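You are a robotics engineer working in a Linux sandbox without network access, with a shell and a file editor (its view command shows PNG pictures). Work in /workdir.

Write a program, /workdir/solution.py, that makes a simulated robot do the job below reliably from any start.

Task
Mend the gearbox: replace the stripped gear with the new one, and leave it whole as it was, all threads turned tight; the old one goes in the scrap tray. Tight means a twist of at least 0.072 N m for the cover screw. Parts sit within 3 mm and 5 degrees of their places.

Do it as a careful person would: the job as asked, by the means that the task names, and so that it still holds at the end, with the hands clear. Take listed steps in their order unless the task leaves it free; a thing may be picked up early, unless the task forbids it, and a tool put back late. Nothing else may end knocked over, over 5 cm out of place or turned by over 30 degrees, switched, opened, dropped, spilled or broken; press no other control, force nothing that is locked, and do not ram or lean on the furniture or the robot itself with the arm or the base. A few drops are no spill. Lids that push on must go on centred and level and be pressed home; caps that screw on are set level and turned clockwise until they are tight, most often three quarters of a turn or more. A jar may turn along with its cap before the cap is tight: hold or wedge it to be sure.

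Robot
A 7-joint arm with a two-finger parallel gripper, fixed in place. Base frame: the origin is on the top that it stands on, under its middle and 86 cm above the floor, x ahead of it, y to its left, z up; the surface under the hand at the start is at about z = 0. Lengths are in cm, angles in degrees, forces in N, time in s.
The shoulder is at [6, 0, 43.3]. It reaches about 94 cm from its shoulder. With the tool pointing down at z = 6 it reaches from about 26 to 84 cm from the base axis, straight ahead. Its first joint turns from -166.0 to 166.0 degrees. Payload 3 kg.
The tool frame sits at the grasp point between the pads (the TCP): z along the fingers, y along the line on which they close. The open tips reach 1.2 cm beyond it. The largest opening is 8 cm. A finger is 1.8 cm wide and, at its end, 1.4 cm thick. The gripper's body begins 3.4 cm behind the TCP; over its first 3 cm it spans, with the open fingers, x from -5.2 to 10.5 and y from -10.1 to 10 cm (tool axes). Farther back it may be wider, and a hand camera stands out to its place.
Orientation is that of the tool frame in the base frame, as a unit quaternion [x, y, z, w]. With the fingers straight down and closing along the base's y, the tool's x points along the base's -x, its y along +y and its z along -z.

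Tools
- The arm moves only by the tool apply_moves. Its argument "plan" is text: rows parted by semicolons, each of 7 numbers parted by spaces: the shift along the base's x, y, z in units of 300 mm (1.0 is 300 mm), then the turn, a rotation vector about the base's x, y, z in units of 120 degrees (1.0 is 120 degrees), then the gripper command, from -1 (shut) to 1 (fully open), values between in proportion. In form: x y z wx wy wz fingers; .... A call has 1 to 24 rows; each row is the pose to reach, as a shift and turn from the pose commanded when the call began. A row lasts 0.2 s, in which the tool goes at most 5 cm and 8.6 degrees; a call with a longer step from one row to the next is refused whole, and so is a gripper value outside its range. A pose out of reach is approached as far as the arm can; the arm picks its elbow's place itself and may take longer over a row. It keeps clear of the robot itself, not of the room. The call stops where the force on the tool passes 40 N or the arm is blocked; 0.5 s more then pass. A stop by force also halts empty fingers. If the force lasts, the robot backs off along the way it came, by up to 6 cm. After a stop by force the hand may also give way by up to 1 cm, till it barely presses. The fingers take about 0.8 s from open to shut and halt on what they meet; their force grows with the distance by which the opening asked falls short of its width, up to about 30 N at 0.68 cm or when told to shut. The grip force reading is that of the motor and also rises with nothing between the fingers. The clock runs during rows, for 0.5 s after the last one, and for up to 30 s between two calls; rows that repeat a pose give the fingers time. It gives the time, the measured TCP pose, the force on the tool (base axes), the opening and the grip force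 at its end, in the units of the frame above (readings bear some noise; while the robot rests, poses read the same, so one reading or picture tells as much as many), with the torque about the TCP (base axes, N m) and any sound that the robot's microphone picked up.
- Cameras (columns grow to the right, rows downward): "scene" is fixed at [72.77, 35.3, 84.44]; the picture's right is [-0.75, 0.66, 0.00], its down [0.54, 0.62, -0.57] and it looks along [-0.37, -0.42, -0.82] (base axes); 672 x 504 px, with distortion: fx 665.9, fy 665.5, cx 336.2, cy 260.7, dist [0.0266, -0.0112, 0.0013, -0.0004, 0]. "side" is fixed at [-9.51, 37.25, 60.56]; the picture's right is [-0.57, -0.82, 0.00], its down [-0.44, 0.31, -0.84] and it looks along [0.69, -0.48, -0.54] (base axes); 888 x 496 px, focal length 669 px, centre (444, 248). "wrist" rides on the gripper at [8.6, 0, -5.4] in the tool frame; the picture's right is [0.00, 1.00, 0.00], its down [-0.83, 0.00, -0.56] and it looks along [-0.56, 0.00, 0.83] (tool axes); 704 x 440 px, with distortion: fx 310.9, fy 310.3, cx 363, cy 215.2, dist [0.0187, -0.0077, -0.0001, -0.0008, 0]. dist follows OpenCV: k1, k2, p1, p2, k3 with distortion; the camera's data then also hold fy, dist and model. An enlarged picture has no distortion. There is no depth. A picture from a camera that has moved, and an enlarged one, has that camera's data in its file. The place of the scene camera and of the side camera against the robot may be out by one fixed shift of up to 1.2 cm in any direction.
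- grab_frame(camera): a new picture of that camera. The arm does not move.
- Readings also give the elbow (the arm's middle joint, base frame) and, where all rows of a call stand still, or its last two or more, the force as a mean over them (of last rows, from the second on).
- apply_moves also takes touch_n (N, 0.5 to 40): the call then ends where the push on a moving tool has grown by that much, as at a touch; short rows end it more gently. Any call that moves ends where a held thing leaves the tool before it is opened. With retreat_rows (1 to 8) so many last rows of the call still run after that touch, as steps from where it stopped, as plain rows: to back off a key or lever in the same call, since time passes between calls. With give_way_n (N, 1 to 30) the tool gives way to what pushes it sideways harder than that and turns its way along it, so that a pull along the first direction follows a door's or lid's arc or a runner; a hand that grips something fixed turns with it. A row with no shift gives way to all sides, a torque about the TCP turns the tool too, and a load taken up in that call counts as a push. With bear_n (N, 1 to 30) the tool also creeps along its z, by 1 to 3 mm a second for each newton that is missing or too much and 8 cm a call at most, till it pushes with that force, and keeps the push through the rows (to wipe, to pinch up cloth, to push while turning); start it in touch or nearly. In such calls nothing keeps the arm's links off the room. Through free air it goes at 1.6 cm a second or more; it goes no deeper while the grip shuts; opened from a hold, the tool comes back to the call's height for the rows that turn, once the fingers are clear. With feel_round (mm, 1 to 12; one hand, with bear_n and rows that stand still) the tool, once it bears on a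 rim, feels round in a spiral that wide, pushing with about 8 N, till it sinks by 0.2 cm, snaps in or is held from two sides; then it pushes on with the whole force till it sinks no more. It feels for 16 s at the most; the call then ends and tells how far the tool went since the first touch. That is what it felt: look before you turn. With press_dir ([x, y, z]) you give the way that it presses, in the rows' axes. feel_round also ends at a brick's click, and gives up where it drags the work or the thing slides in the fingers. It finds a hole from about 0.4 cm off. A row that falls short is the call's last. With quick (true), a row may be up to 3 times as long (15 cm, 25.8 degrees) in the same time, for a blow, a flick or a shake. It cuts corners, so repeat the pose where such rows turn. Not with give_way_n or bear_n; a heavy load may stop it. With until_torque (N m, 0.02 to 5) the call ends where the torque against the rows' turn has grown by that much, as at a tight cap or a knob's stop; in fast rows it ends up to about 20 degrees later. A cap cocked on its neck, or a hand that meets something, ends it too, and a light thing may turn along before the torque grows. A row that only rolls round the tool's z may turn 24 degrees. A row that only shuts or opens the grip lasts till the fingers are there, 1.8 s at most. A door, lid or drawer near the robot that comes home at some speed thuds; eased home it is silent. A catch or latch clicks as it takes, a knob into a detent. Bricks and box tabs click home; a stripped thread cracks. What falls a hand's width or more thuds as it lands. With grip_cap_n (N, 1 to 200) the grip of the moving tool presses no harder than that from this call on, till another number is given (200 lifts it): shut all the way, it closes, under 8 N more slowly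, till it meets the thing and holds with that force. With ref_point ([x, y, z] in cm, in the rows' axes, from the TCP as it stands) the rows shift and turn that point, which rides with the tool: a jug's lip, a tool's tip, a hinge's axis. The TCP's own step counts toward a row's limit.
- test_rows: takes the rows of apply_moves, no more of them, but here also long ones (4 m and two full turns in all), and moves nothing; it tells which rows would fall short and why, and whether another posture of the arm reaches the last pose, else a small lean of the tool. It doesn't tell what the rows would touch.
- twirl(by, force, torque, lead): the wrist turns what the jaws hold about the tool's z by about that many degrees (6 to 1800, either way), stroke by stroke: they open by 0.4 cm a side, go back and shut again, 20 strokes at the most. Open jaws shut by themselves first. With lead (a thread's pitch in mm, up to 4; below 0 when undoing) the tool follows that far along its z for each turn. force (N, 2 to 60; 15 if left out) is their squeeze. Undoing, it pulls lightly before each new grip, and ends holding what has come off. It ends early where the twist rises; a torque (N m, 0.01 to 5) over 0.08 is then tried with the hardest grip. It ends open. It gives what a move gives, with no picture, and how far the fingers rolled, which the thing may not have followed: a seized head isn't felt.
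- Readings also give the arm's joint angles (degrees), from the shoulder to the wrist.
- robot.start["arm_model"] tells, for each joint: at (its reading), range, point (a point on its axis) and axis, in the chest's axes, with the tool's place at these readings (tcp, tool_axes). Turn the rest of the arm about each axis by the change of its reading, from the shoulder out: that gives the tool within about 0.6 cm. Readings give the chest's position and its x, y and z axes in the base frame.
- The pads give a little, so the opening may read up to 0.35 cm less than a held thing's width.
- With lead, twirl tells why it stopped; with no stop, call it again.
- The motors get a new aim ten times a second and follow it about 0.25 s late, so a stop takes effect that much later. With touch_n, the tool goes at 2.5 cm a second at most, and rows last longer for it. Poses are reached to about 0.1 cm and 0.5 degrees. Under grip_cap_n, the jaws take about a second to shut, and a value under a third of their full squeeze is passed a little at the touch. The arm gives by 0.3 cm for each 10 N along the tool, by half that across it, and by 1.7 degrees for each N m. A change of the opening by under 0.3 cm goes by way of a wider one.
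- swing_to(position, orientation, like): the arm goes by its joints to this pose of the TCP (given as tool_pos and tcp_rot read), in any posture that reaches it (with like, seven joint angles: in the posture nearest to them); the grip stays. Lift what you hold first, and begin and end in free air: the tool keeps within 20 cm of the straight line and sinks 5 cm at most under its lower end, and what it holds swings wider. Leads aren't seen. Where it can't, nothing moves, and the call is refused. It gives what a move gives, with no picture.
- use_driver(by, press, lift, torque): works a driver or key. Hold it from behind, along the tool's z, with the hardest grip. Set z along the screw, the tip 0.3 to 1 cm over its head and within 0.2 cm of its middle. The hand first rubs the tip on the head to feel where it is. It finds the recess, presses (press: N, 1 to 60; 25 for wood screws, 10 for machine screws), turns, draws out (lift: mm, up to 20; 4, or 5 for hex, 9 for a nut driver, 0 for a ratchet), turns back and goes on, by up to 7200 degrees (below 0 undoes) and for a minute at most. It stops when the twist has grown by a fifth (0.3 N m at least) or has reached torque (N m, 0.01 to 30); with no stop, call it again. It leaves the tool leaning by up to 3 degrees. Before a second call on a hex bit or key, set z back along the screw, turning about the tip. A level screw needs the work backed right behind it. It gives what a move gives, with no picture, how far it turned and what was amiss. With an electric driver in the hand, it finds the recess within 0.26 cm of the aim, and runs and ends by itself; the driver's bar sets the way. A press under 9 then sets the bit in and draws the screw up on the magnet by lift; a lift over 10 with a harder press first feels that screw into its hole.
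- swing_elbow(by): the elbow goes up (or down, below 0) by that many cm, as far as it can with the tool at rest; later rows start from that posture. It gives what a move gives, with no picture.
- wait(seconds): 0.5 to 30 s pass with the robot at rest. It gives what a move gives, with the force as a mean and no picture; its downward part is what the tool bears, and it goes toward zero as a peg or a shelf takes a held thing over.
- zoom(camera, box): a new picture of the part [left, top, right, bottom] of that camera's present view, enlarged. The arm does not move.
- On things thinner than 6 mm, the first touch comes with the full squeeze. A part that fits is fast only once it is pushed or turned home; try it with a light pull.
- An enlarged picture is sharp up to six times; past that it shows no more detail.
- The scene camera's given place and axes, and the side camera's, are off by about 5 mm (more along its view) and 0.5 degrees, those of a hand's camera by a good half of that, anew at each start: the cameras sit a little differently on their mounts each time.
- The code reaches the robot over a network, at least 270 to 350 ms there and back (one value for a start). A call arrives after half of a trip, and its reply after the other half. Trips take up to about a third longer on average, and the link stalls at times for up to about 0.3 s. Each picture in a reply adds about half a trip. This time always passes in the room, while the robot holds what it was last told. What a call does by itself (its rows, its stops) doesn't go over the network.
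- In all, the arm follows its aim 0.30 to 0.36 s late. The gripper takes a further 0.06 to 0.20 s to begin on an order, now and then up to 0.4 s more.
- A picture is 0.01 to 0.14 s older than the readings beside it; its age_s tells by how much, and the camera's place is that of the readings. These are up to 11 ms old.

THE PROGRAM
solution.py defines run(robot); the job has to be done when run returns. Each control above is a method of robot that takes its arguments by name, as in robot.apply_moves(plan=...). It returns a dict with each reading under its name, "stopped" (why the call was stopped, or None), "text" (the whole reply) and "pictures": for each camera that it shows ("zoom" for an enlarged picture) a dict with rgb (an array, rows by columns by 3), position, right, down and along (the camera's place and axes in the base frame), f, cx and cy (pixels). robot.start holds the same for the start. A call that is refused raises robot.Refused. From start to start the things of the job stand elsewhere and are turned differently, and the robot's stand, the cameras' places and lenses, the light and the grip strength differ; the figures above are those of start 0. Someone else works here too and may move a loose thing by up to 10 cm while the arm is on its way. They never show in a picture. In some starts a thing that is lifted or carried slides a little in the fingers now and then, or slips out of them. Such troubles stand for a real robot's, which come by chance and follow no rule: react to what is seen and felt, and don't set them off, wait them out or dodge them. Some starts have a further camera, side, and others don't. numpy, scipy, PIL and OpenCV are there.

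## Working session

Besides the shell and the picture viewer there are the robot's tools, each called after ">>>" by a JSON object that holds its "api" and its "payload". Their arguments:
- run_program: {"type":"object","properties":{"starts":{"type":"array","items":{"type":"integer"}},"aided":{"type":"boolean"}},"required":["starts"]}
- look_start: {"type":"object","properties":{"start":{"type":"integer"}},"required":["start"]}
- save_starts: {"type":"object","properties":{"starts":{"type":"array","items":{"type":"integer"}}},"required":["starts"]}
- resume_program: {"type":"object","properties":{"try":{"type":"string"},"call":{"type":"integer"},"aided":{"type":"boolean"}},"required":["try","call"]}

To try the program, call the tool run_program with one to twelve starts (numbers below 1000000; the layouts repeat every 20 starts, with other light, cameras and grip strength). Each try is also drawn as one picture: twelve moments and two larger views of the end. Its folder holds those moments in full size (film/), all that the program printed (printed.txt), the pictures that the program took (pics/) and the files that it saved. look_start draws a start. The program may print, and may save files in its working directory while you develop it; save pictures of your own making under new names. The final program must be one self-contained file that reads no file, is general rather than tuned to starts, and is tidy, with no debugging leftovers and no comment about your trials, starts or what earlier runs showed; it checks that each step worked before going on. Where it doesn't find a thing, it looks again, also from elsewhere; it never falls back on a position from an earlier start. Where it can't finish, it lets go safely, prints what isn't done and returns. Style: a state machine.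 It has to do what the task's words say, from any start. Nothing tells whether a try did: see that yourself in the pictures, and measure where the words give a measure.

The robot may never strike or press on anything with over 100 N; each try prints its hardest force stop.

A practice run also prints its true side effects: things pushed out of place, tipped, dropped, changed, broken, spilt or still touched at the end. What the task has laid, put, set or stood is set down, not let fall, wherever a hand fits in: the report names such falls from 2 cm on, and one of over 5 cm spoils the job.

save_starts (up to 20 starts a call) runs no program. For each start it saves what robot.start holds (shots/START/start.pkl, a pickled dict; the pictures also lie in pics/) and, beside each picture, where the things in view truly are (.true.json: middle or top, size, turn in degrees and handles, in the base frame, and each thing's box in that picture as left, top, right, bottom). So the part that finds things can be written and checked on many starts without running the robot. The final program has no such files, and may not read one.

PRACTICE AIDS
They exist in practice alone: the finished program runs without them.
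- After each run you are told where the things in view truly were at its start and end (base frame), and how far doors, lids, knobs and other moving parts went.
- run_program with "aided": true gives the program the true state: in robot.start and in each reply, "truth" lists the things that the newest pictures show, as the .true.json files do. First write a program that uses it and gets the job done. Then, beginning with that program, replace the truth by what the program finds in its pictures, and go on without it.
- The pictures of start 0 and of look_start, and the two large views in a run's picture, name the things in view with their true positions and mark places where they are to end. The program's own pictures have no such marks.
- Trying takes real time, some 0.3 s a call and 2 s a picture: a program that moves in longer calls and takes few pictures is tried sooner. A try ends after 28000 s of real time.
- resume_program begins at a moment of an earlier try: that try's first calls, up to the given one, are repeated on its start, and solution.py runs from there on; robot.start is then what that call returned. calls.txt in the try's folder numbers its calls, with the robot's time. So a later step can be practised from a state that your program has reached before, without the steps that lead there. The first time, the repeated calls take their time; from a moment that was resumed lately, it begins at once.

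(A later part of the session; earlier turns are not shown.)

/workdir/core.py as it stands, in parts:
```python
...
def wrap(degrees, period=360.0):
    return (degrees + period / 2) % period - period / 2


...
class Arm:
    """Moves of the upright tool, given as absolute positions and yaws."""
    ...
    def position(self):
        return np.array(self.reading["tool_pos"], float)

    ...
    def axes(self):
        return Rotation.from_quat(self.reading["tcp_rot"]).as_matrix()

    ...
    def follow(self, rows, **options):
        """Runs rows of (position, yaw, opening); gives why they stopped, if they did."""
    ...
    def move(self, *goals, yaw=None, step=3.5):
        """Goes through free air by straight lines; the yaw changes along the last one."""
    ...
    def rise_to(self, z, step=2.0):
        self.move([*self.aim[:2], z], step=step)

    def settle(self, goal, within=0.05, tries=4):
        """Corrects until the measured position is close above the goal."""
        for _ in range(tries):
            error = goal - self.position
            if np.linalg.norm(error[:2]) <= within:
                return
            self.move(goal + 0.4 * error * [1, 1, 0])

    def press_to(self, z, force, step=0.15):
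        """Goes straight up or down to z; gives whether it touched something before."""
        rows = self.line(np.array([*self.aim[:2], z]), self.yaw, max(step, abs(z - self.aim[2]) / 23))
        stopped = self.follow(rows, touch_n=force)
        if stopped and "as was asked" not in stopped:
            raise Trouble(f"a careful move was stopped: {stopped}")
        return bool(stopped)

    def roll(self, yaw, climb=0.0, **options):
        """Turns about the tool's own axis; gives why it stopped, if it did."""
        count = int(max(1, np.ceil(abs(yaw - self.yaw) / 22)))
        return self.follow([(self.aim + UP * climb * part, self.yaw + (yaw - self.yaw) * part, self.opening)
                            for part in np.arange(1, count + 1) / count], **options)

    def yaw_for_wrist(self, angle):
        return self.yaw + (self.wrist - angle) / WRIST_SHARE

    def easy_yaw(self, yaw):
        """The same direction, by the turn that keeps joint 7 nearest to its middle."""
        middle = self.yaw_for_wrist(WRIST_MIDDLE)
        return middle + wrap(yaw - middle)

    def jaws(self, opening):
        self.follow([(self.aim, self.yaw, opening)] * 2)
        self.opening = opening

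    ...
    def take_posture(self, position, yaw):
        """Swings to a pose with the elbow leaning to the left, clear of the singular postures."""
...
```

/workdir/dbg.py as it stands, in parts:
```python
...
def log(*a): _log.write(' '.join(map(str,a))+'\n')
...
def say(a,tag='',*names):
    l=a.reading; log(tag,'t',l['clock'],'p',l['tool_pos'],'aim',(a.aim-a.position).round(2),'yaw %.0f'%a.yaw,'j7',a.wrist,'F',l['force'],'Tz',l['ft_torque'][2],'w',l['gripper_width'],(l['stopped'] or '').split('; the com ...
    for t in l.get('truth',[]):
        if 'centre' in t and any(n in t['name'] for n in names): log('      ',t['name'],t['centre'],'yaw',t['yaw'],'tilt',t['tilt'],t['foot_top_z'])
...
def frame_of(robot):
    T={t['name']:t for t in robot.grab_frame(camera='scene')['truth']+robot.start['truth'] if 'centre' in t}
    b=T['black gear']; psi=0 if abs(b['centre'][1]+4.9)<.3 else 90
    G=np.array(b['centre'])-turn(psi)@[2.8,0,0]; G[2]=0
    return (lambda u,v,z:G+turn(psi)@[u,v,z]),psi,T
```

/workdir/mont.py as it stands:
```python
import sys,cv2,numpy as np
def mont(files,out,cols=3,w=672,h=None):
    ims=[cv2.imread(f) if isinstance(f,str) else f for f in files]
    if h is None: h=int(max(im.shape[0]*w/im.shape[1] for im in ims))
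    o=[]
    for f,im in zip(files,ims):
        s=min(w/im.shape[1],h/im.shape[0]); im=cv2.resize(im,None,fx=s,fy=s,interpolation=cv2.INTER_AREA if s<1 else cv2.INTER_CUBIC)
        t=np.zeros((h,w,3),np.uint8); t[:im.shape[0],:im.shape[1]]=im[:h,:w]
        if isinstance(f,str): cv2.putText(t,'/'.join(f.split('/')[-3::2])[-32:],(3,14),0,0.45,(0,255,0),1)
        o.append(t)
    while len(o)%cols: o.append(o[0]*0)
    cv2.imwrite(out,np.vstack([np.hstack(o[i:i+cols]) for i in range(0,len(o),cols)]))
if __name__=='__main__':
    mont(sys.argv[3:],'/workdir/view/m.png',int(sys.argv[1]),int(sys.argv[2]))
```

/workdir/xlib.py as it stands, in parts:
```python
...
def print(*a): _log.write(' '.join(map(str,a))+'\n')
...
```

```bash
cd /workdir && for s in 0 7 12 3; do echo == $s; cut -c1-150 runs/018_start$s/log.txt; done
```

```text
== 0
-180.0
   touch 9.84 grip 9.92 0.76 30.2
  loosened -110.0
   touch 9.86 grip 9.94 0.74 30.3
  loosened -41.0
   touch 9.82 grip 9.94 0.75 30.2
per 22 tq 0.08 turned 156 -> 168.0 t 56.9 p [58.23, -4.89, 9.94] aim [0. 0. 0.] yaw -52 j7 6.4 F [-0.4, -0.2, 0.0] Tz 0.11 w 0.74 stopped in row 9: th
   touch 9.84 grip 9.9 0.73 29.7
per 22 tq 0.1 turned 17 -> 159.0 t 71.4 p [58.21, -4.92, 9.93] aim [0. 0. 0.] yaw 90 j7 -117.9 F [0.2, -0.9, 0.4] Tz 0.15 w 0.73 stopped in row 3: the
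   touch 9.84 grip 9.96 0.74 29.4
  loosened -140.0
-180.0
   touch 9.85 grip 9.92 0.74 29.7
per 22 tq 0.08 turned 66 -> 162.0 t 110.2 p [43.67, -4.91, 9.84] aim [-0.1  -0.04  0.08] yaw -14 j7 -45.1 F [-1.7, 2.4, 2.3] Tz 0.06 w 0.79  
   touch 9.84 grip 9.94 0.75 30.2
per 22 tq 0.1 turned 20 -> 157.0 t 123.9 p [43.53, -4.95, 9.94] aim [0. 0. 0.] yaw 32 j7 -84.7 F [0.3, -0.2, 0.7] Tz 0.06 w 0.76 stopped in row 3: the
   touch 9.83 grip 9.94 0.72 30.3
per 22 tq 0.12 turned 66 -> 156.0 t 138.3 p [43.66, -4.92, 9.93] aim [-0.05  0.   -0.01] yaw -15 j7 -44.2 F [-0.5, -3.1, 3.3] Tz 0.05 w 0.72  
   touch 9.84 grip 9.94 0.75 30.5
per 22 tq 0.14 turned 66 -> 154.0 t 152.9 p [43.59, -4.89, 9.94] aim [ 0.01 -0.01 -0.01] yaw -14 j7 -44.8 F [-0.9, 0.0, 0.4] Tz 0.03 w 0.75  
   touch 9.84 grip 9.91 0.76 30.2
  loosened -158.0
== 7
-90.0
   touch 9.8 grip 9.92 0.71 33.8
  loosened -22.0
   touch 9.85 grip 9.94 0.76 34.0
  loosened 49.0
   touch 9.85 grip 9.9 0.81 35.0
per 22 tq 0.08 turned 159 -> -99.0 t 58.4 p [4.9, 63.15, 9.9] aim [0. 0. 0.] yaw 56 j7 8.2 F [1.5, -0.5, 2.4] Tz -0.01 w 0.74 stopped in row 9: the to
   touch 9.83 grip 9.94 0.74 34.1
per 22 tq 0.1 turned 39 -> -111.0 t 73.9 p [4.92, 63.2, 9.94] aim [0. 0. 0.] yaw 179 j7 -99.3 F [0.3, -0.9, 0.7] Tz -0.02 w 0.75 stopped in row 3: the
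   touch 9.84 grip 9.84 0.78 34.0
  loosened -73.0
-90.0
   touch 9.83 grip 9.93 0.75 34.1
per 22 tq 0.08 turned 42 -> -114.0 t 112.4 p [4.97, 48.53, 9.92] aim [0. 0. 0.] yaw 131 j7 -63.9 F [0.6, 0.2, 0.0] Tz -0.06 w 0.75 stopped in row 3: t
   touch 9.81 grip 9.82 0.77 34.1
per 22 tq 0.1 turned 12 -> -95.0 t 126.3 p [4.89, 48.59, 9.82] aim [0. 0. 0.] yaw 161 j7 -87.0 F [0.7, -0.1, 1.0] Tz 0.22 w 0.8 stopped in row 3: the 
   touch 9.83 grip 9.93 0.76 33.7
per 22 tq 0.12 turned 51 -> -115.0 t 140.2 p [4.89, 48.66, 9.93] aim [0. 0. 0.] yaw 124 j7 -56.2 F [-0.5, 0.1, 0.4] Tz -0.02 w 0.77 stopped in row 3: 
   touch 9.84 grip 9.91 0.74 34.0
per 22 tq 0.14 turned 66 -> -116.0 t 154.1 p [4.92, 48.57, 9.93] aim [-0.03  0.04 -0.03] yaw 110 j7 -45.0 F [-0.1, 0.4, 0.5] Tz 0.0 w 0.73  
   touch 9.84 grip 9.94 0.7 34.2
  loosened -75.0
== 12
180.0
   touch 9.81 grip 9.92 0.75 39.0
  loosened -110.0
   touch 9.84 grip 9.92 0.72 39.4
  loosened -40.0
   touch 9.82 grip 9.95 0.73 39.7
per 22 tq 0.08 turned 158 -> 156.0 t 54.2 p [63.26, -4.98, 9.93] aim [0. 0. 0.] yaw -47 j7 8.4 F [1.4, -1.8, 0.1] Tz -0.1 w 0.73 stopped in row 9: the
   touch 9.83 grip 9.92 0.75 39.4
per 22 tq 0.1 turned 3 -> 173.0 t 67.8 p [63.15, -4.82, 9.93] aim [0. 0. 0.] yaw 113 j7 -127.7 F [0.3, 1.6, 1.3] Tz 0.02 w 0.75 stopped in row 2: the 
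   touch 9.83 grip 9.92 0.74 38.7
  loosened -124.0
180.0
   touch 9.85 grip 9.85 0.77 38.8
per 22 tq 0.08 turned 19 -> 175.0 t 102.3 p [48.61, -4.94, 9.86] aim [0. 0. 0.] yaw 44 j7 -80.2 F [0.7, -0.9, 0.6] Tz 0.06 w 0.76 stopped in row 3: th
   touch 9.85 grip 9.93 0.72 39.1
per 22 tq 0.1 turned 30 -> 151.0 t 115.3 p [48.61, -4.92, 9.92] aim [0. 0. 0.] yaw 37 j7 -74.6 F [-0.2, -0.4, 0.3] Tz -0.11 w 0.72 stopped in row 3: t
   touch 9.84 grip 9.89 0.7 39.0
per 22 tq 0.12 turned 41 -> 151.0 t 128.0 p [48.63, -4.9, 9.92] aim [0. 0. 0.] yaw 26 j7 -65.7 F [0.0, 0.4, 0.5] Tz -0.01 w 0.7 stopped in row 3: the 
   touch 9.85 grip 9.85 0.78 38.8
per 22 tq 0.14 turned 66 -> 150.0 t 141.2 p [48.61, -4.92, 9.93] aim [-0.02 -0.01 -0.02] yaw 1 j7 -44.5 F [-0.6, -0.4, -0.4] Tz -0.05 w 0.78  
   touch 9.85 grip 9.93 0.72 39.1
  loosened -143.0
== 3
180.0
   touch 9.84 grip 9.84 0.82 24.3
  loosened -110.0
   touch 9.84 grip 9.94 0.76 23.3
  loosened -39.0
   touch 9.84 grip 9.95 0.79 24.1
per 22 tq 0.08 turned 220 -> 168.0 t 56.1 p [53.16, -4.94, 9.94] aim [ 0.02  0.02 -0.04] yaw -130 j7 73.9 F [2.3, 1.9, 0.1] Tz 0.05 w 0.79  
   touch 9.84 grip 9.94 0.77 23.9
per 22 tq 0.1 turned 66 -> 167.0 t 72.0 p [53.22, -4.9, 9.93] aim [-0.01 -0.   -0.  ] yaw 45 j7 -90.7 F [0.0, 0.5, 0.2] Tz 0.04 w 0.77  
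   touch 9.83 grip 9.94 0.78 25.0
  loosened -152.0
180.0
   touch 9.84 grip 9.94 0.76 23.8
per 22 tq 0.08 turned 36 -> 175.0 t 105.8 p [38.68, -4.91, 9.93] aim [0. 0. 0.] yaw -2 j7 -70.2 F [0.9, -0.2, 0.0] Tz 0.02 w 0.8 stopped in row 3: the
   touch 9.83 grip 9.93 0.74 23.6
per 22 tq 0.1 turned 66 -> 167.0 t 118.8 p [38.58, -4.87, 9.92] aim [ 0.   -0.03 -0.  ] yaw -32 j7 -40.0 F [-1.0, -3.1, 1.3] Tz 0.01 w 0.75  
   touch 9.83 grip 9.94 0.75 24.5
per 22 tq 0.12 turned 66 -> 166.0 t 132.6 p [38.55, -4.89, 9.92] aim [0.03 0.01 0.  ] yaw -27 j7 -46.8 F [0.3, -0.1, -0.2] Tz 0.05 w 0.75  
   touch 9.84 grip 9.95 0.71 24.1
per 22 tq 0.14 turned 66 -> 165.0 t 145.7 p [38.57, -4.9, 9.94] aim [ 0.02 -0.   -0.01] yaw -28 j7 -45.1 F [1.0, 2.3, 1.4] Tz 0.01 w 0.75  
   touch 9.84 grip 9.94 0.79 24.1
  loosened -125.0
```

```bash
cd /workdir
cat > e.py <<'EOF'
def run(robot):
    a=Arm(robot); a.jaws(0); a.jaws(0); print(a.reading['finger_force'])
EOF
cat core.py dbg.py e.py > solution.py
```

```text
(no output)
```

>>> {"api": "run_program", "payload": {"starts": [1,2,4,5,6,8,9,10,11,13,14,15], "aided": true}}

```text
start 1: the program ran to its end; ended at 4 s after 2 calls; force stops 0; side effects: none; picture: runs/019_start1/film.png
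truly, at the start (base frame, cm): black gear middle [53.7, -4.9, 6.4], turned 180.0 degrees; new gear middle [69.9, -0.4, 1.5], turned 180.0 degrees; brass output gear middle [47.8, -4.9, 8.4], turned 180.0 degrees; gearbox cover middle [50.9, -4.9, 8.9], turned 180.0 degrees; cover screw middle [58.2, -4.9, 8.2], turned 180.0 degrees; cover screw middle [43.6, -4.9, 8.2], turned 180.0 degrees; stripped gear middle [50.9, -4.9, 6.7], turned 180.0 degrees; scrap tray top [26.8, -8.7, 0.4], turned 172.0 degrees; cross screwdriver middle [24.8, 4.7, 1.5], turned 164.0 degrees
truly, at the end (base frame, cm): black gear middle [53.7, -4.9, 6.4], turned 180.0 degrees; new gear middle [69.9, -0.4, 1.5], turned 180.0 degrees; brass output gear middle [47.8, -4.9, 8.4], turned 180.0 degrees; gearbox cover middle [50.9, -4.9, 8.9], turned 180.0 degrees; cover screw middle [58.2, -4.9, 8.2], turned 180.0 degrees; cover screw middle [43.6, -4.9, 8.2], turned 180.0 degrees; stripped gear middle [50.9, -4.9, 6.7], turned 180.0 degrees; scrap tray top [26.8, -8.7, 0.4], turned 172.0 degrees; cross screwdriver middle [24.8, 4.7, 1.5], turned 164.0 degrees
16.5

start 2: the program ran to its end; ended at 3 s after 2 calls; force stops 0; side effects: none; picture: runs/019_start2/film.png
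truly, at the start (base frame, cm): black gear middle [53.7, -4.9, 6.4], turned 180.0 degrees; new gear middle [69.9, -0.4, 1.5], turned 180.0 degrees; brass output gear middle [47.8, -4.9, 8.4], turned 180.0 degrees; gearbox cover middle [50.9, -4.9, 8.9], turned 180.0 degrees; cover screw middle [58.2, -4.9, 8.2], turned 180.0 degrees; cover screw middle [43.6, -4.9, 8.2], turned 180.0 degrees; stripped gear middle [50.9, -4.9, 6.7], turned 180.0 degrees; scrap tray top [30.8, -13.6, 0.4], turned 171.0 degrees; leaflet middle [46.7, -32.3, 13.3], turned 178.0 degrees; scrap tray middle [30.8, -13.6, 1.3], turned 171.0 degrees; black tool tray middle [6.6, -32.5, 3.0], turned 180.0 degrees; orange desoldering pump middle [1.6, -33.5, 1.5], turned -172.0 degrees; cross screwdriver middle [29.2, 0.2, 1.5], turned -163.0 degrees
truly, at the end (base frame, cm): black gear middle [53.7, -4.9, 6.4], turned 180.0 degrees; new gear middle [69.9, -0.4, 1.5], turned 180.0 degrees; brass output gear middle [47.8, -4.9, 8.4], turned 180.0 degrees; gearbox cover middle [50.9, -4.9, 8.9], turned 180.0 degrees; cover screw middle [58.2, -4.9, 8.2], turned 180.0 degrees; cover screw middle [43.6, -4.9, 8.2], turned 180.0 degrees; stripped gear middle [50.9, -4.9, 6.7], turned 180.0 degrees; scrap tray top [30.8, -13.6, 0.4], turned 171.0 degrees; leaflet middle [46.7, -32.3, 13.3], turned 178.0 degrees; scrap tray middle [30.8, -13.6, 1.3], turned 171.0 degrees; black tool tray middle [6.6, -32.5, 3.0], turned 180.0 degrees; orange desoldering pump middle [1.6, -33.5, 1.5], turned -172.0 degrees; cross screwdriver middle [29.2, 0.2, 1.5], turned -163.0 degrees
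20.5

start 4: the program ran to its end; ended at 3 s after 2 calls; force stops 0; side effects: none; picture: runs/019_start4/film.png
truly, at the start (base frame, cm): black gear middle [53.7, -4.9, 6.4], turned 180.0 degrees; new gear middle [69.9, -0.4, 1.5], turned 180.0 degrees; brass output gear middle [47.8, -4.9, 8.4], turned 180.0 degrees; gearbox cover middle [50.9, -4.9, 8.9], turned 180.0 degrees; cover screw middle [58.2, -4.9, 8.2], turned 180.0 degrees; cover screw middle [43.6, -4.9, 8.2], turned 180.0 degrees; stripped gear middle [50.9, -4.9, 6.7], turned 180.0 degrees; scrap tray top [29.9, -8.4, 0.4], turned 168.0 degrees; scrap tray middle [29.9, -8.4, 1.3], turned 168.0 degrees; cross screwdriver middle [23.2, 3.7, 1.5], turned -176.0 degrees; leaflet middle [45.2, -36.6, 13.3], turned -172.0 degrees
truly, at the end (base frame, cm): black gear middle [53.7, -4.9, 6.4], turned 180.0 degrees; new gear middle [69.9, -0.4, 1.5], turned 180.0 degrees; brass output gear middle [47.8, -4.9, 8.4], turned 180.0 degrees; gearbox cover middle [50.9, -4.9, 8.9], turned 180.0 degrees; cover screw middle [58.2, -4.9, 8.2], turned 180.0 degrees; cover screw middle [43.6, -4.9, 8.2], turned 180.0 degrees; stripped gear middle [50.9, -4.9, 6.7], turned 180.0 degrees; scrap tray top [29.9, -8.4, 0.4], turned 168.0 degrees; scrap tray middle [29.9, -8.4, 1.3], turned 168.0 degrees; cross screwdriver middle [23.2, 3.7, 1.5], turned -176.0 degrees; leaflet middle [45.2, -36.6, 13.3], turned -172.0 degrees
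18.6

start 5: the program ran to its end; ended at 3 s after 2 calls; force stops 0; side effects: none; picture: runs/019_start5/film.png
truly, at the start (base frame, cm): black gear middle [38.7, -4.9, 6.4], turned 180.0 degrees; new gear middle [54.9, -0.4, 1.5], turned 180.0 degrees; brass output gear middle [32.8, -4.9, 8.4], turned 180.0 degrees; gearbox cover middle [35.9, -4.9, 8.9], turned 180.0 degrees; cover screw middle [43.2, -4.9, 8.2], turned 180.0 degrees; cover screw middle [28.6, -4.9, 8.2], turned 180.0 degrees; stripped gear middle [35.9, -4.9, 6.7], turned 180.0 degrees; scrap tray top [23.4, -13.8, 0.4], turned 160.0 degrees; cross screwdriver middle [23.1, 2.6, 1.5], turned -147.0 degrees; scrap tray middle [23.4, -13.8, 1.3], turned 160.0 degrees
truly, at the end (base frame, cm): black gear middle [38.7, -4.9, 6.4], turned 180.0 degrees; new gear middle [54.9, -0.4, 1.5], turned 180.0 degrees; brass output gear middle [32.8, -4.9, 8.4], turned 180.0 degrees; gearbox cover middle [35.9, -4.9, 8.9], turned 180.0 degrees; cover screw middle [43.2, -4.9, 8.2], turned 180.0 degrees; cover screw middle [28.6, -4.9, 8.2], turned 180.0 degrees; stripped gear middle [35.9, -4.9, 6.7], turned 180.0 degrees; scrap tray top [23.4, -13.8, 0.4], turned 160.0 degrees; cross screwdriver middle [23.1, 2.6, 1.5], turned -147.0 degrees; scrap tray middle [23.4, -13.8, 1.3], turned 160.0 degrees
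16.2

start 6: the program ran to its end; ended at 3 s after 2 calls; force stops 0; side effects: none; picture: runs/019_start6/film.png
truly, at the start (base frame, cm): black gear middle [48.7, -4.9, 6.4], turned 180.0 degrees; new gear middle [64.9, -0.4, 1.5], turned 180.0 degrees; brass output gear middle [42.8, -4.9, 8.4], turned 180.0 degrees; gearbox cover middle [45.9, -4.9, 8.9], turned 180.0 degrees; cover screw middle [53.2, -4.9, 8.2], turned 180.0 degrees; cover screw middle [38.6, -4.9, 8.2], turned 180.0 degrees; stripped gear middle [45.9, -4.9, 6.7], turned 180.0 degrees; scrap tray top [24.5, -10.9, 0.4], turned 180.0 degrees; leaflet middle [38.9, -27.8, 13.3], turned -178.0 degrees; scrap tray middle [24.5, -10.9, 1.3], turned 180.0 degrees; cross screwdriver middle [22.8, 1.6, 1.5], turned -154.0 degrees
truly, at the end (base frame, cm): black gear middle [48.7, -4.9, 6.4], turned 180.0 degrees; new gear middle [64.9, -0.4, 1.5], turned 180.0 degrees; brass output gear middle [42.8, -4.9, 8.4], turned 180.0 degrees; gearbox cover middle [45.9, -4.9, 8.9], turned 180.0 degrees; cover screw middle [53.2, -4.9, 8.2], turned 180.0 degrees; cover screw middle [38.6, -4.9, 8.2], turned 180.0 degrees; stripped gear middle [45.9, -4.9, 6.7], turned 180.0 degrees; scrap tray top [24.5, -10.9, 0.4], turned 180.0 degrees; leaflet middle [38.9, -27.8, 13.3], turned -178.0 degrees; scrap tray middle [24.5, -10.9, 1.3], turned 180.0 degrees; cross screwdriver middle [22.8, 1.6, 1.5], turned -154.0 degrees
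20.9

start 8: the program ran to its end; ended at 4 s after 2 calls; force stops 0; side effects: none; picture: runs/019_start8/film.png
truly, at the start (base frame, cm): black gear middle [38.7, -4.9, 6.4], turned 180.0 degrees; new gear middle [54.9, -0.4, 1.5], turned 180.0 degrees; brass output gear middle [32.8, -4.9, 8.4], turned 180.0 degrees; gearbox cover middle [35.9, -4.9, 8.9], turned 180.0 degrees; cover screw middle [43.2, -4.9, 8.2], turned 180.0 degrees; cover screw middle [28.6, -4.9, 8.2], turned 180.0 degrees; stripped gear middle [35.9, -4.9, 6.7], turned 180.0 degrees; scrap tray top [21.0, -13.0, 0.4], turned 103.0 degrees; leaflet middle [39.7, -34.7, 13.3], turned -171.0 degrees; black wall adapter middle [50.0, -55.3, 17.0], turned 180.0 degrees; scrap tray middle [21.0, -13.0, 1.3], turned 103.0 degrees; cross screwdriver middle [24.3, 4.6, 1.5], turned 160.0 degrees
truly, at the end (base frame, cm): black gear middle [38.7, -4.9, 6.4], turned 180.0 degrees; new gear middle [54.9, -0.4, 1.5], turned 180.0 degrees; brass output gear middle [32.8, -4.9, 8.4], turned 180.0 degrees; gearbox cover middle [35.9, -4.9, 8.9], turned 180.0 degrees; cover screw middle [43.2, -4.9, 8.2], turned 180.0 degrees; cover screw middle [28.6, -4.9, 8.2], turned 180.0 degrees; stripped gear middle [35.9, -4.9, 6.7], turned 180.0 degrees; scrap tray top [21.0, -13.0, 0.4], turned 103.0 degrees; leaflet middle [39.7, -34.7, 13.3], turned -171.0 degrees; black wall adapter middle [50.0, -55.3, 17.0], turned 180.0 degrees; scrap tray middle [21.0, -13.0, 1.3], turned 103.0 degrees; cross screwdriver middle [24.3, 4.6, 1.5], turned 160.0 degrees
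26.0

start 9: the program ran to its end; ended at 4 s after 2 calls; force stops 0; side effects: none; picture: runs/019_start9/film.png
truly, at the start (base frame, cm): black gear middle [4.9, 58.7, 6.4], turned -90.0 degrees; new gear middle [0.4, 74.9, 1.5], turned -90.0 degrees; brass output gear middle [4.9, 52.8, 8.4], turned -90.0 degrees; gearbox cover middle [4.9, 55.9, 8.9], turned -90.0 degrees; cover screw middle [4.9, 63.2, 8.2], turned -90.0 degrees; cover screw middle [4.9, 48.6, 8.2], turned -90.0 degrees; stripped gear middle [4.9, 55.9, 6.7], turned -90.0 degrees; scrap tray top [9.5, 36.4, 0.4], turned -72.0 degrees; cross screwdriver middle [-10.4, 42.1, 1.5], turned -87.0 degrees; scrap tray middle [9.5, 36.4, 1.3], turned -72.0 degrees; leaflet middle [29.0, 61.6, 13.3], turned -95.0 degrees
truly, at the end (base frame, cm): black gear middle [4.9, 58.7, 6.4], turned -90.0 degrees; new gear middle [0.4, 74.9, 1.5], turned -90.0 degrees; brass output gear middle [4.9, 52.8, 8.4], turned -90.0 degrees; gearbox cover middle [4.9, 55.9, 8.9], turned -90.0 degrees; cover screw middle [4.9, 63.2, 8.2], turned -90.0 degrees; cover screw middle [4.9, 48.6, 8.2], turned -90.0 degrees; stripped gear middle [4.9, 55.9, 6.7], turned -90.0 degrees; scrap tray top [9.5, 36.4, 0.4], turned -72.0 degrees; cross screwdriver middle [-10.4, 42.1, 1.5], turned -87.0 degrees; scrap tray middle [9.5, 36.4, 1.3], turned -72.0 degrees; leaflet middle [29.0, 61.6, 13.3], turned -95.0 degrees
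28.0

start 10: the program ran to its end; ended at 3 s after 2 calls; force stops 0; side effects: none; picture: runs/019_start10/film.png
truly, at the start (base frame, cm): black gear middle [4.9, 58.7, 6.4], turned -90.0 degrees; new gear middle [0.4, 74.9, 1.5], turned -90.0 degrees; brass output gear middle [4.9, 52.8, 8.4], turned -90.0 degrees; gearbox cover middle [4.9, 55.9, 8.9], turned -90.0 degrees; cover screw middle [4.9, 63.2, 8.2], turned -90.0 degrees; cover screw middle [4.9, 48.6, 8.2], turned -90.0 degrees; stripped gear middle [4.9, 55.9, 6.7], turned -90.0 degrees; scrap tray top [9.7, 30.3, 0.4], turned -59.0 degrees; cross screwdriver middle [-7.0, 30.0, 1.5], turned -66.0 degrees; scrap tray middle [9.7, 30.3, 1.3], turned -59.0 degrees; leaflet middle [36.4, 52.0, 13.3], turned -104.0 degrees
truly, at the end (base frame, cm): black gear middle [4.9, 58.7, 6.4], turned -90.0 degrees; new gear middle [0.4, 74.9, 1.5], turned -90.0 degrees; brass output gear middle [4.9, 52.8, 8.4], turned -90.0 degrees; gearbox cover middle [4.9, 55.9, 8.9], turned -90.0 degrees; cover screw middle [4.9, 63.2, 8.2], turned -90.0 degrees; cover screw middle [4.9, 48.6, 8.2], turned -90.0 degrees; stripped gear middle [4.9, 55.9, 6.7], turned -90.0 degrees; scrap tray top [9.7, 30.3, 0.4], turned -59.0 degrees; cross screwdriver middle [-7.0, 30.0, 1.5], turned -66.0 degrees; scrap tray middle [9.7, 30.3, 1.3], turned -59.0 degrees; leaflet middle [36.4, 52.0, 13.3], turned -104.0 degrees
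24.3

start 11: the program ran to its end; ended at 4 s after 2 calls; force stops 0; side effects: none; picture: runs/019_start11/film.png
truly, at the start (base frame, cm): black gear middle [53.7, -4.9, 6.4], turned 180.0 degrees; new gear middle [69.9, -0.4, 1.5], turned 180.0 degrees; brass output gear middle [47.8, -4.9, 8.4], turned 180.0 degrees; gearbox cover middle [50.9, -4.9, 8.9], turned 180.0 degrees; cover screw middle [58.2, -4.9, 8.2], turned -180.0 degrees; cover screw middle [43.6, -4.9, 8.2], turned -180.0 degrees; stripped gear middle [50.9, -4.9, 6.7], turned 180.0 degrees; scrap tray top [32.1, -7.4, 0.4], turned -161.0 degrees; leaflet middle [50.9, -32.3, 13.3], turned -168.0 degrees; cross screwdriver middle [40.5, 5.2, 1.5], turned -180.0 degrees; scrap tray middle [32.1, -7.4, 1.3], turned -161.0 degrees
truly, at the end (base frame, cm): black gear middle [53.7, -4.9, 6.4], turned 180.0 degrees; new gear middle [69.9, -0.4, 1.5], turned 180.0 degrees; brass output gear middle [47.8, -4.9, 8.4], turned 180.0 degrees; gearbox cover middle [50.9, -4.9, 8.9], turned 180.0 degrees; cover screw middle [58.2, -4.9, 8.2], turned -180.0 degrees; cover screw middle [43.6, -4.9, 8.2], turned -180.0 degrees; stripped gear middle [50.9, -4.9, 6.7], turned 180.0 degrees; scrap tray top [32.1, -7.4, 0.4], turned -161.0 degrees; leaflet middle [50.9, -32.3, 13.3], turned -168.0 degrees; cross screwdriver middle [40.5, 5.2, 1.5], turned -180.0 degrees; scrap tray middle [32.1, -7.4, 1.3], turned -161.0 degrees
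25.2

start 13: the program ran to its end; ended at 3 s after 2 calls; force stops 0; side effects: none; picture: runs/019_start13/film.png
truly, at the start (base frame, cm): black gear middle [48.7, -4.9, 6.4], turned 180.0 degrees; new gear middle [64.9, -0.4, 1.5], turned 180.0 degrees; brass output gear middle [42.8, -4.9, 8.4], turned 180.0 degrees; gearbox cover middle [45.9, -4.9, 8.9], turned 180.0 degrees; cover screw middle [53.2, -4.9, 8.2], turned 180.0 degrees; cover screw middle [38.6, -4.9, 8.2], turned 180.0 degrees; stripped gear middle [45.9, -4.9, 6.7], turned 180.0 degrees; scrap tray top [24.8, -10.1, 0.4], turned 141.0 degrees; leaflet middle [55.9, -27.1, 13.3], turned 177.0 degrees; scrap tray middle [24.8, -10.1, 1.3], turned 141.0 degrees; cross screwdriver middle [25.3, 10.4, 1.5], turned 173.0 degrees
truly, at the end (base frame, cm): black gear middle [48.7, -4.9, 6.4], turned 180.0 degrees; new gear middle [64.9, -0.4, 1.5], turned 180.0 degrees; brass output gear middle [42.8, -4.9, 8.4], turned 180.0 degrees; gearbox cover middle [45.9, -4.9, 8.9], turned 180.0 degrees; cover screw middle [53.2, -4.9, 8.2], turned 180.0 degrees; cover screw middle [38.6, -4.9, 8.2], turned 180.0 degrees; stripped gear middle [45.9, -4.9, 6.7], turned 180.0 degrees; scrap tray top [24.8, -10.1, 0.4], turned 141.0 degrees; leaflet middle [55.9, -27.1, 13.3], turned 177.0 degrees; scrap tray middle [24.8, -10.1, 1.3], turned 141.0 degrees; cross screwdriver middle [25.3, 10.4, 1.5], turned 173.0 degrees
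34.6

start 14: the program ran to its end; ended at 4 s after 2 calls; force stops 0; side effects: none; picture: runs/019_start14/film.png
truly, at the start (base frame, cm): black gear middle [58.7, -4.9, 6.4], turned 180.0 degrees; new gear middle [74.9, -0.4, 1.5], turned 180.0 degrees; brass output gear middle [52.8, -4.9, 8.4], turned 180.0 degrees; gearbox cover middle [55.9, -4.9, 8.9], turned 180.0 degrees; cover screw middle [63.2, -4.9, 8.2], turned 180.0 degrees; cover screw middle [48.6, -4.9, 8.2], turned 180.0 degrees; stripped gear middle [55.9, -4.9, 6.7], turned 180.0 degrees; scrap tray top [38.2, -4.9, 0.4], turned 87.0 degrees; leaflet middle [56.3, -25.8, 13.3], turned 179.0 degrees; scrap tray middle [38.2, -4.9, 1.3], turned 87.0 degrees; cross screwdriver middle [35.5, 7.4, 1.5], turned -176.0 degrees; black tool tray middle [11.6, -32.5, 3.0], turned 180.0 degrees; black wall adapter middle [70.0, -55.3, 17.0], turned 180.0 degrees
truly, at the end (base frame, cm): black gear middle [58.7, -4.9, 6.4], turned 180.0 degrees; new gear middle [74.9, -0.4, 1.5], turned 180.0 degrees; brass output gear middle [52.8, -4.9, 8.4], turned 180.0 degrees; gearbox cover middle [55.9, -4.9, 8.9], turned 180.0 degrees; cover screw middle [63.2, -4.9, 8.2], turned 180.0 degrees; cover screw middle [48.6, -4.9, 8.2], turned 180.0 degrees; stripped gear middle [55.9, -4.9, 6.7], turned 180.0 degrees; scrap tray top [38.2, -4.9, 0.4], turned 87.0 degrees; leaflet middle [56.3, -25.8, 13.3], turned 179.0 degrees; scrap tray middle [38.2, -4.9, 1.3], turned 87.0 degrees; cross screwdriver middle [35.5, 7.4, 1.5], turned -176.0 degrees; black tool tray middle [11.6, -32.5, 3.0], turned 180.0 degrees; black wall adapter middle [70.0, -55.3, 17.0], turned 180.0 degrees
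15.0

start 15: the program ran to its end; ended at 4 s after 2 calls; force stops 0; side effects: none; picture: runs/019_start15/film.png
truly, at the start (base frame, cm): black gear middle [4.9, 58.7, 6.4], turned -90.0 degrees; new gear middle [0.4, 74.9, 1.5], turned -90.0 degrees; brass output gear middle [4.9, 52.8, 8.4], turned -90.0 degrees; gearbox cover middle [4.9, 55.9, 8.9], turned -90.0 degrees; cover screw middle [4.9, 63.2, 8.2], turned -90.0 degrees; cover screw middle [4.9, 48.6, 8.2], turned -90.0 degrees; stripped gear middle [4.9, 55.9, 6.7], turned -90.0 degrees; scrap tray top [11.3, 34.5, 0.4], turned -100.0 degrees; leaflet middle [31.3, 57.8, 13.3], turned -99.0 degrees; scrap tray middle [11.3, 34.5, 1.3], turned -100.0 degrees
truly, at the end (base frame, cm): black gear middle [4.9, 58.7, 6.4], turned -90.0 degrees; new gear middle [0.4, 74.9, 1.5], turned -90.0 degrees; brass output gear middle [4.9, 52.8, 8.4], turned -90.0 degrees; gearbox cover middle [4.9, 55.9, 8.9], turned -90.0 degrees; cover screw middle [4.9, 63.2, 8.2], turned -90.0 degrees; cover screw middle [4.9, 48.6, 8.2], turned -90.0 degrees; stripped gear middle [4.9, 55.9, 6.7], turned -90.0 degrees; scrap tray top [11.3, 34.5, 0.4], turned -100.0 degrees; leaflet middle [31.3, 57.8, 13.3], turned -99.0 degrees; scrap tray middle [11.3, 34.5, 1.3], turned -100.0 degrees
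25.8
```

```bash
cd /workdir
cat > e.py <<'EOF'
def run(robot):
    a=Arm(robot); W,psi,T=frame_of(robot)
    a.rise_to(34); a.move(W(10,0,32),yaw=psi); a.take_posture(W(10,0,24),psi)
    a.jaws(1.7); a.move(W(7.3,0,14))
    def ang():
        t=[x for x in robot.zoom(camera='wrist',box=[300,280,440,368])['truth'] if x['name']=='cover screw' and np.linalg.norm(x['centre']-W(u,0,8))<2]; return wrap(180+psi-t[0]['yaw']) if t else None
    def regrip(j7,shut=True):
        a.jaws(1.7); a.move(W(u,0,10.4)); a.roll(a.yaw_for_wrist(j7)); a.move(W(u,0,10.25)); a.settle(W(u,0,10.25),.07); a.press_to(9.6,3,.1); a.rise_to(a.aim[2]+.08)
        if shut: a.jaws(0)
    def stroke(tag,by,per=22,**o):
        n=int(by/per); y=a.yaw; z=a.position[2]; ff=a.reading['finger_force']
        st=a.follow([(a.aim,a.yaw-per*k,0) for k in range(1,n+1)],**o); say(a,f'{tag}: {ang()} (z {z} N {ff})')
    u=7.3; a.move(W(u,0,13.2),W(u,0,10.4)); log(ang())
    regrip(-100); stroke('plain',66)
    regrip(-100); stroke('plain',66)
    regrip(-140); stroke('long',198)
    regrip(-140); stroke('slow',60,5)
    regrip(-100); stroke('quick',100,25,quick=True)
    regrip(-100); a.follow([(a.aim+a.axes[:,1]*.35,a.yaw,0)]*2); say(a,'  pushed'); stroke('side y',44)
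    regrip(-100); a.follow([(a.aim+a.axes[:,0]*.15,a.yaw,0)]*2); say(a,'  pushed'); stroke('side x',44)
    regrip(-140,False); stroke('shut while rolling',198)
    a.jaws(1.7); a.rise_to(13.2); a.roll(a.easy_yaw(psi)); u=-7.3; a.move(W(u,0,13.2),W(u,0,11)); log(ang())
    for n in (15,22,30):
        a.roll(a.yaw_for_wrist(-100)); a.jaws(0); a.settle(W(u,0,11)); a.press_to(10,3,.1); say(a,'  top'); a.follow([(a.aim,a.yaw,0)]*8,bear_n=n); say(a,'  bear'); stroke(f'top {n}',66,bear_n=n); a.rise_to(11)
    a.jaws(1.7); a.rise_to(13.2)
EOF
cat core.py dbg.py e.py > solution.py
```

```text
(no output)
```

>>> {"api": "run_program", "payload": {"starts": [14,1], "aided": true}}

```text
start 14: the program ran to its end; ended at 188 s after 112 calls; force stops 0; side effects: none; picture: runs/020_start14/film.png
truly, at the start (base frame, cm): black gear middle [58.7, -4.9, 6.4], turned 180.0 degrees; new gear middle [74.9, -0.4, 1.5], turned 180.0 degrees; brass output gear middle [52.8, -4.9, 8.4], turned 180.0 degrees; gearbox cover middle [55.9, -4.9, 8.9], turned 180.0 degrees; cover screw middle [63.2, -4.9, 8.2], turned 180.0 degrees; cover screw middle [48.6, -4.9, 8.2], turned 180.0 degrees; stripped gear middle [55.9, -4.9, 6.7], turned 180.0 degrees; scrap tray top [38.2, -4.9, 0.4], turned 87.0 degrees; leaflet middle [56.3, -25.8, 13.3], turned 179.0 degrees; scrap tray middle [38.2, -4.9, 1.3], turned 87.0 degrees; cross screwdriver middle [35.5, 7.4, 1.5], turned -176.0 degrees; black tool tray middle [11.6, -32.5, 3.0], turned 180.0 degrees; black wall adapter middle [70.0, -55.3, 17.0], turned 180.0 degrees
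truly, at the end (base frame, cm): black gear middle [58.7, -4.9, 6.4], turned 180.0 degrees; new gear middle [74.9, -0.4, 1.5], turned 180.0 degrees; brass output gear middle [52.8, -4.9, 8.4], turned 180.0 degrees; gearbox cover middle [55.9, -4.9, 8.9], turned 180.0 degrees; cover screw middle [63.2, -4.9, 8.2], turned 162.0 degrees; cover screw middle [48.6, -4.9, 8.2], turned 159.0 degrees; stripped gear middle [55.9, -4.9, 6.7], turned 180.0 degrees; scrap tray top [38.2, -4.9, 0.4], turned 87.0 degrees; scrap tray middle [38.2, -4.9, 1.3], turned 87.0 degrees; cross screwdriver middle [35.5, 7.4, 1.5], turned -176.0 degrees; leaflet middle [56.3, -25.8, 13.3], turned 179.0 degrees

start 1: the program ran to its end; ended at 192 s after 118 calls; force stops 1, the hardest at 40 N; side effects: none; picture: runs/020_start1/film.png
truly, at the start (base frame, cm): black gear middle [53.7, -4.9, 6.4], turned 180.0 degrees; new gear middle [69.9, -0.4, 1.5], turned 180.0 degrees; brass output gear middle [47.8, -4.9, 8.4], turned 180.0 degrees; gearbox cover middle [50.9, -4.9, 8.9], turned 180.0 degrees; cover screw middle [58.2, -4.9, 8.2], turned 180.0 degrees; cover screw middle [43.6, -4.9, 8.2], turned 180.0 degrees; stripped gear middle [50.9, -4.9, 6.7], turned 180.0 degrees; scrap tray top [26.8, -8.7, 0.4], turned 172.0 degrees; cross screwdriver middle [24.8, 4.7, 1.5], turned 164.0 degrees
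truly, at the end (base frame, cm): black gear middle [53.7, -4.9, 6.4], turned 180.0 degrees; new gear middle [69.9, -0.4, 1.5], turned 180.0 degrees; brass output gear middle [47.8, -4.9, 8.4], turned 180.0 degrees; gearbox cover middle [50.9, -4.9, 8.9], turned 180.0 degrees; cover screw middle [58.2, -4.9, 8.2], turned 162.0 degrees; cover screw middle [43.6, -4.9, 8.2], turned 159.0 degrees; stripped gear middle [50.9, -4.9, 6.7], turned 180.0 degrees; scrap tray top [26.8, -8.7, 0.4], turned 172.0 degrees; scrap tray middle [26.8, -8.7, 1.3], turned 172.0 degrees; cross screwdriver middle [24.8, 4.7, 1.5], turned 164.0 degrees; leaflet middle [44.1, -34.7, 13.3], turned 163.0 degrees
```

```bash
cd /workdir && for s in 14 1; do echo == $s; cut -c1-190 runs/020_start$s/log.txt; done
```

```text
== 14
0.0
plain: 15.0 (z 9.95 N 20.2) t 27.5 p [63.15, -4.94, 9.92] aim [0.03 0.07 0.01] yaw 10 j7 -44.7 F [1.2, -2.5, 0.1] Tz 0.05 w 0.76  
plain: 16.0 (z 9.91 N 20.2) t 41.7 p [63.22, -4.93, 9.93] aim [ 0.01  0.02 -0.03] yaw 10 j7 -44.3 F [0.6, -0.6, -0.5] Tz 0.07 w 0.74  
long: 16.0 (z 9.94 N 20.2) t 57.8 p [63.19, -4.93, 9.98] aim [ 0.    0.04 -0.06] yaw -76 j7 33.0 F [-0.5, 0.5, 0.4] Tz -0.01 w 0.78  
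slow: 17.0 (z 9.94 N 20.5) t 75.2 p [63.19, -4.96, 9.94] aim [0.01 0.05 0.  ] yaw 68 j7 -94.6 F [-1.1, -0.8, 0.9] Tz 0.03 w 0.79  
quick: 17.0 (z 9.93 N 20.4) t 88.8 p [63.2, -4.92, 9.95] aim [ 0.01  0.01 -0.04] yaw -25 j7 -12.3 F [-0.5, -0.8, 1.1] Tz -0.03 w 0.76  
  pushed t 103.0 p [63.19, -4.88, 9.92] aim [-0.32  0.05  0.  ] yaw 78 j7 -101.7 F [8.3, -1.2, 0.1] Tz -0.04 w 0.75  
side y: 18.0 (z 9.92 N 20.3) t 104.5 p [63.08, -5.01, 9.96] aim [-0.21  0.18 -0.04] yaw 34 j7 -64.8 F [7.1, -3.5, 0.3] Tz 0.04 w 0.74  
  pushed t 118.6 p [63.21, -4.88, 9.94] aim [-0.06 -0.16 -0.01] yaw 76 j7 -100.3 F [0.4, 2.7, 0.6] Tz 0.01 w 0.8  
side x: 18.0 (z 9.94 N 19.8) t 120.0 p [63.07, -5.0, 9.92] aim [ 0.08 -0.04  0.01] yaw 32 j7 -63.1 F [-2.5, 2.1, 1.5] Tz 0.1 w 0.76  
shut while rolling: 18.0 (z 9.96 N 0.1) t 134.1 p [63.19, -4.89, 9.98] aim [-0.01  0.01 -0.05] yaw -75 j7 33.0 F [0.5, 0.1, -0.2] Tz -0.02 w 0.79  
0.0
  top t 154.5 p [48.62, -4.88, 10.24] aim [-0.04  0.    0.  ] yaw 63 j7 -99.4 F [-0.1, -0.6, 1.1] Tz 0.01 w 0.01 ow 11: the force on the tool changed by as much as was asked 
  bear t 157.1 p [48.66, -4.88, 10.24] aim [0. 0. 0.] yaw 64 j7 -99.4 F [-3.9, -0.3, 14.5] Tz 0.02 w 0.01  {'mean force': [-4.62, 0.33, 14.51]}
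top 15: 9.0 (z 10.24 N 16.0) t 159.1 p [48.67, -5.15, 10.21] aim [0. 0. 0.] yaw -3 j7 -44.9 F [-0.8, -7.2, 13.3] Tz 0.03 w 0.01  
  top t 166.3 p [48.64, -4.89, 10.22] aim [ 0.   -0.17  0.  ] yaw 64 j7 -98.3 F [0.5, -0.1, 0.7] Tz 0.04 w 0.01 row 5: the force on the tool changed by as much as was asked 
  bear t 169.0 p [48.66, -4.88, 10.21] aim [0. 0. 0.] yaw 64 j7 -98.5 F [-4.6, 1.5, 23.1] Tz 0.02 w 0.01  {'mean force': [-4.43, 1.65, 20.27]}
top 22: 15.0 (z 10.21 N 16.2) t 170.9 p [48.74, -5.2, 10.23] aim [0. 0. 0.] yaw -2 j7 -44.6 F [-3.2, -6.3, 21.6] Tz 0.0 w 0.01  
  top t 177.6 p [48.59, -4.88, 10.23] aim [ 0.15 -0.32  0.  ] yaw 65 j7 -96.8 F [-0.3, 0.3, 1.2] Tz 0.01 w 0.01 row 2: the force on the tool changed by as much as was asked 
  bear t 180.2 p [48.63, -4.9, 10.24] aim [0. 0. 0.] yaw 65 j7 -97.1 F [-6.7, 3.4, 30.6] Tz -0.03 w 0.01  {'mean force': [-6.85, 2.27, 26.72]}
top 30: 21.0 (z 10.24 N 15.7) t 182.3 p [48.78, -5.25, 10.21] aim [0. 0. 0.] yaw -1 j7 -43.8 F [-2.1, -6.0, 29.4] Tz 0.1 w 0.01  
== 1
0.0
plain: 15.0 (z 9.93 N 22.7) t 31.5 p [58.18, -4.93, 9.94] aim [ 0.02  0.01 -0.02] yaw 3 j7 -45.3 F [-0.5, 0.2, 0.0] Tz 0.04 w 0.74  
plain: 16.0 (z 9.94 N 21.8) t 45.2 p [58.18, -4.95, 9.94] aim [ 0.02  0.04 -0.02] yaw 2 j7 -43.8 F [-0.7, -1.1, 0.4] Tz 0.05 w 0.77  
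long: 17.0 (z 9.94 N 22.3) t 60.6 p [58.19, -4.91, 9.95] aim [ 0.02  0.01 -0.01] yaw -82 j7 34.0 F [0.3, -0.8, 1.2] Tz 0.05 w 0.77  
slow: 17.0 (z 9.95 N 22.4) t 77.3 p [58.23, -4.88, 9.93] aim [-0.05 -0.   -0.02] yaw 63 j7 -97.1 F [0.4, 0.5, 0.1] Tz 0.01 w 0.78  
quick: 17.0 (z 9.88 N 22.6) t 90.9 p [58.19, -4.92, 9.9] aim [ 0.02  0.02 -0.02] yaw -33 j7 -11.5 F [-0.3, 0.8, -0.3] Tz 0.04 w 0.74  
  pushed t 104.6 p [58.19, -4.9, 9.91] aim [-0.32  0.11  0.  ] yaw 72 j7 -104.0 F [10.8, -1.6, -0.2] Tz -0.02 w 0.79  
side y: 18.0 (z 9.91 N 22.1) t 106.0 p [58.05, -4.99, 9.98] aim [-0.18  0.2  -0.07] yaw 28 j7 -66.0 F [3.5, -3.9, 0.5] Tz 0.0 w 0.74  
  pushed t 119.6 p [58.2, -4.93, 9.93] aim [-0.06 -0.12 -0.01] yaw 68 j7 -101.0 F [2.1, 3.0, 0.2] Tz 0.02 w 0.8  
side x: 18.0 (z 9.93 N 21.9) t 121.0 p [58.05, -4.97, 9.92] aim [ 0.09 -0.08  0.  ] yaw 24 j7 -63.4 F [-3.3, 1.6, 0.3] Tz 0.04 w 0.77  
shut while rolling: 18.0 (z 9.86 N 0.1) t 134.9 p [58.22, -4.93, 9.93] aim [-0.03  0.03 -0.01] yaw -83 j7 35.3 F [-1.4, 1.0, 3.1] Tz 0.05 w 0.76  
0.0
  top t 152.3 p [43.53, -4.94, 10.23] aim [0.07 0.01 0.  ] yaw 54 j7 -104.5 F [0.1, 0.5, 1.2] Tz -0.02 w 0.0 ow 10: the force on the tool changed by as much as was asked 
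  bear t 154.9 p [43.54, -4.95, 10.22] aim [0. 0. 0.] yaw 54 j7 -104.8 F [-3.0, 1.9, 14.1] Tz 0.01 w 0.0  {'mean force': [-2.83, 0.84, 14.03]}
top 15: 7.0 (z 10.22 N 15.7) t 156.7 p [43.62, -5.15, 10.23] aim [0. 0. 0.] yaw -13 j7 -46.0 F [-0.1, -4.4, 15.5] Tz 0.01 w 0.0  
  top t 163.8 p [43.58, -4.89, 10.21] aim [ 0.03 -0.21  0.  ] yaw 54 j7 -100.7 F [0.1, -0.3, 0.4] Tz 0.03 w 0.0 row 6: the force on the tool changed by as much as was asked 
  bear t 166.4 p [43.6, -4.88, 10.2] aim [0. 0. 0.] yaw 55 j7 -101.1 F [-4.7, 1.1, 23.3] Tz 0.0 w 0.0  {'mean force': [-4.95, 1.03, 21.23]}
top 22: 16.0 (z 10.2 N 15.1) t 168.4 p [43.61, -5.17, 10.22] aim [0. 0. 0.] yaw -11 j7 -45.3 F [-3.2, -3.2, 22.1] Tz 0.01 w 0.0  
  top t 182.2 p [43.64, -4.9, 10.25] aim [-0.04 -0.03  0.  ] yaw 55 j7 -99.9 F [0.0, -0.7, 0.6] Tz 0.0 w 0.0 row 9: the force on the tool changed by as much as was asked 
  bear t 184.9 p [43.66, -4.91, 10.24] aim [0. 0. 0.] yaw 55 j7 -100.5 F [-4.1, 2.2, 28.0] Tz 0.01 w 0.0  {'mean force': [-4.64, 1.92, 26.74]}
top 30: 21.0 (z 10.24 N 15.3) t 186.7 p [43.85, -5.14, 10.21] aim [0. 0. 0.] yaw -11 j7 -44.8 F [2.4, -4.5, 29.7] Tz 0.08 w 0.0  
```

```bash
cd /workdir
python3 mont.py 5 400 $(for i in $(seq 0 19); do ls shots/$i/pics/*scene.png; done); cp view/m.png view/a.png; python3 mont.py 5 400 $(for i in $(seq 0 19); do ls shots/$i/pics/*wrist.png; done)
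```

```text
(no output)
```

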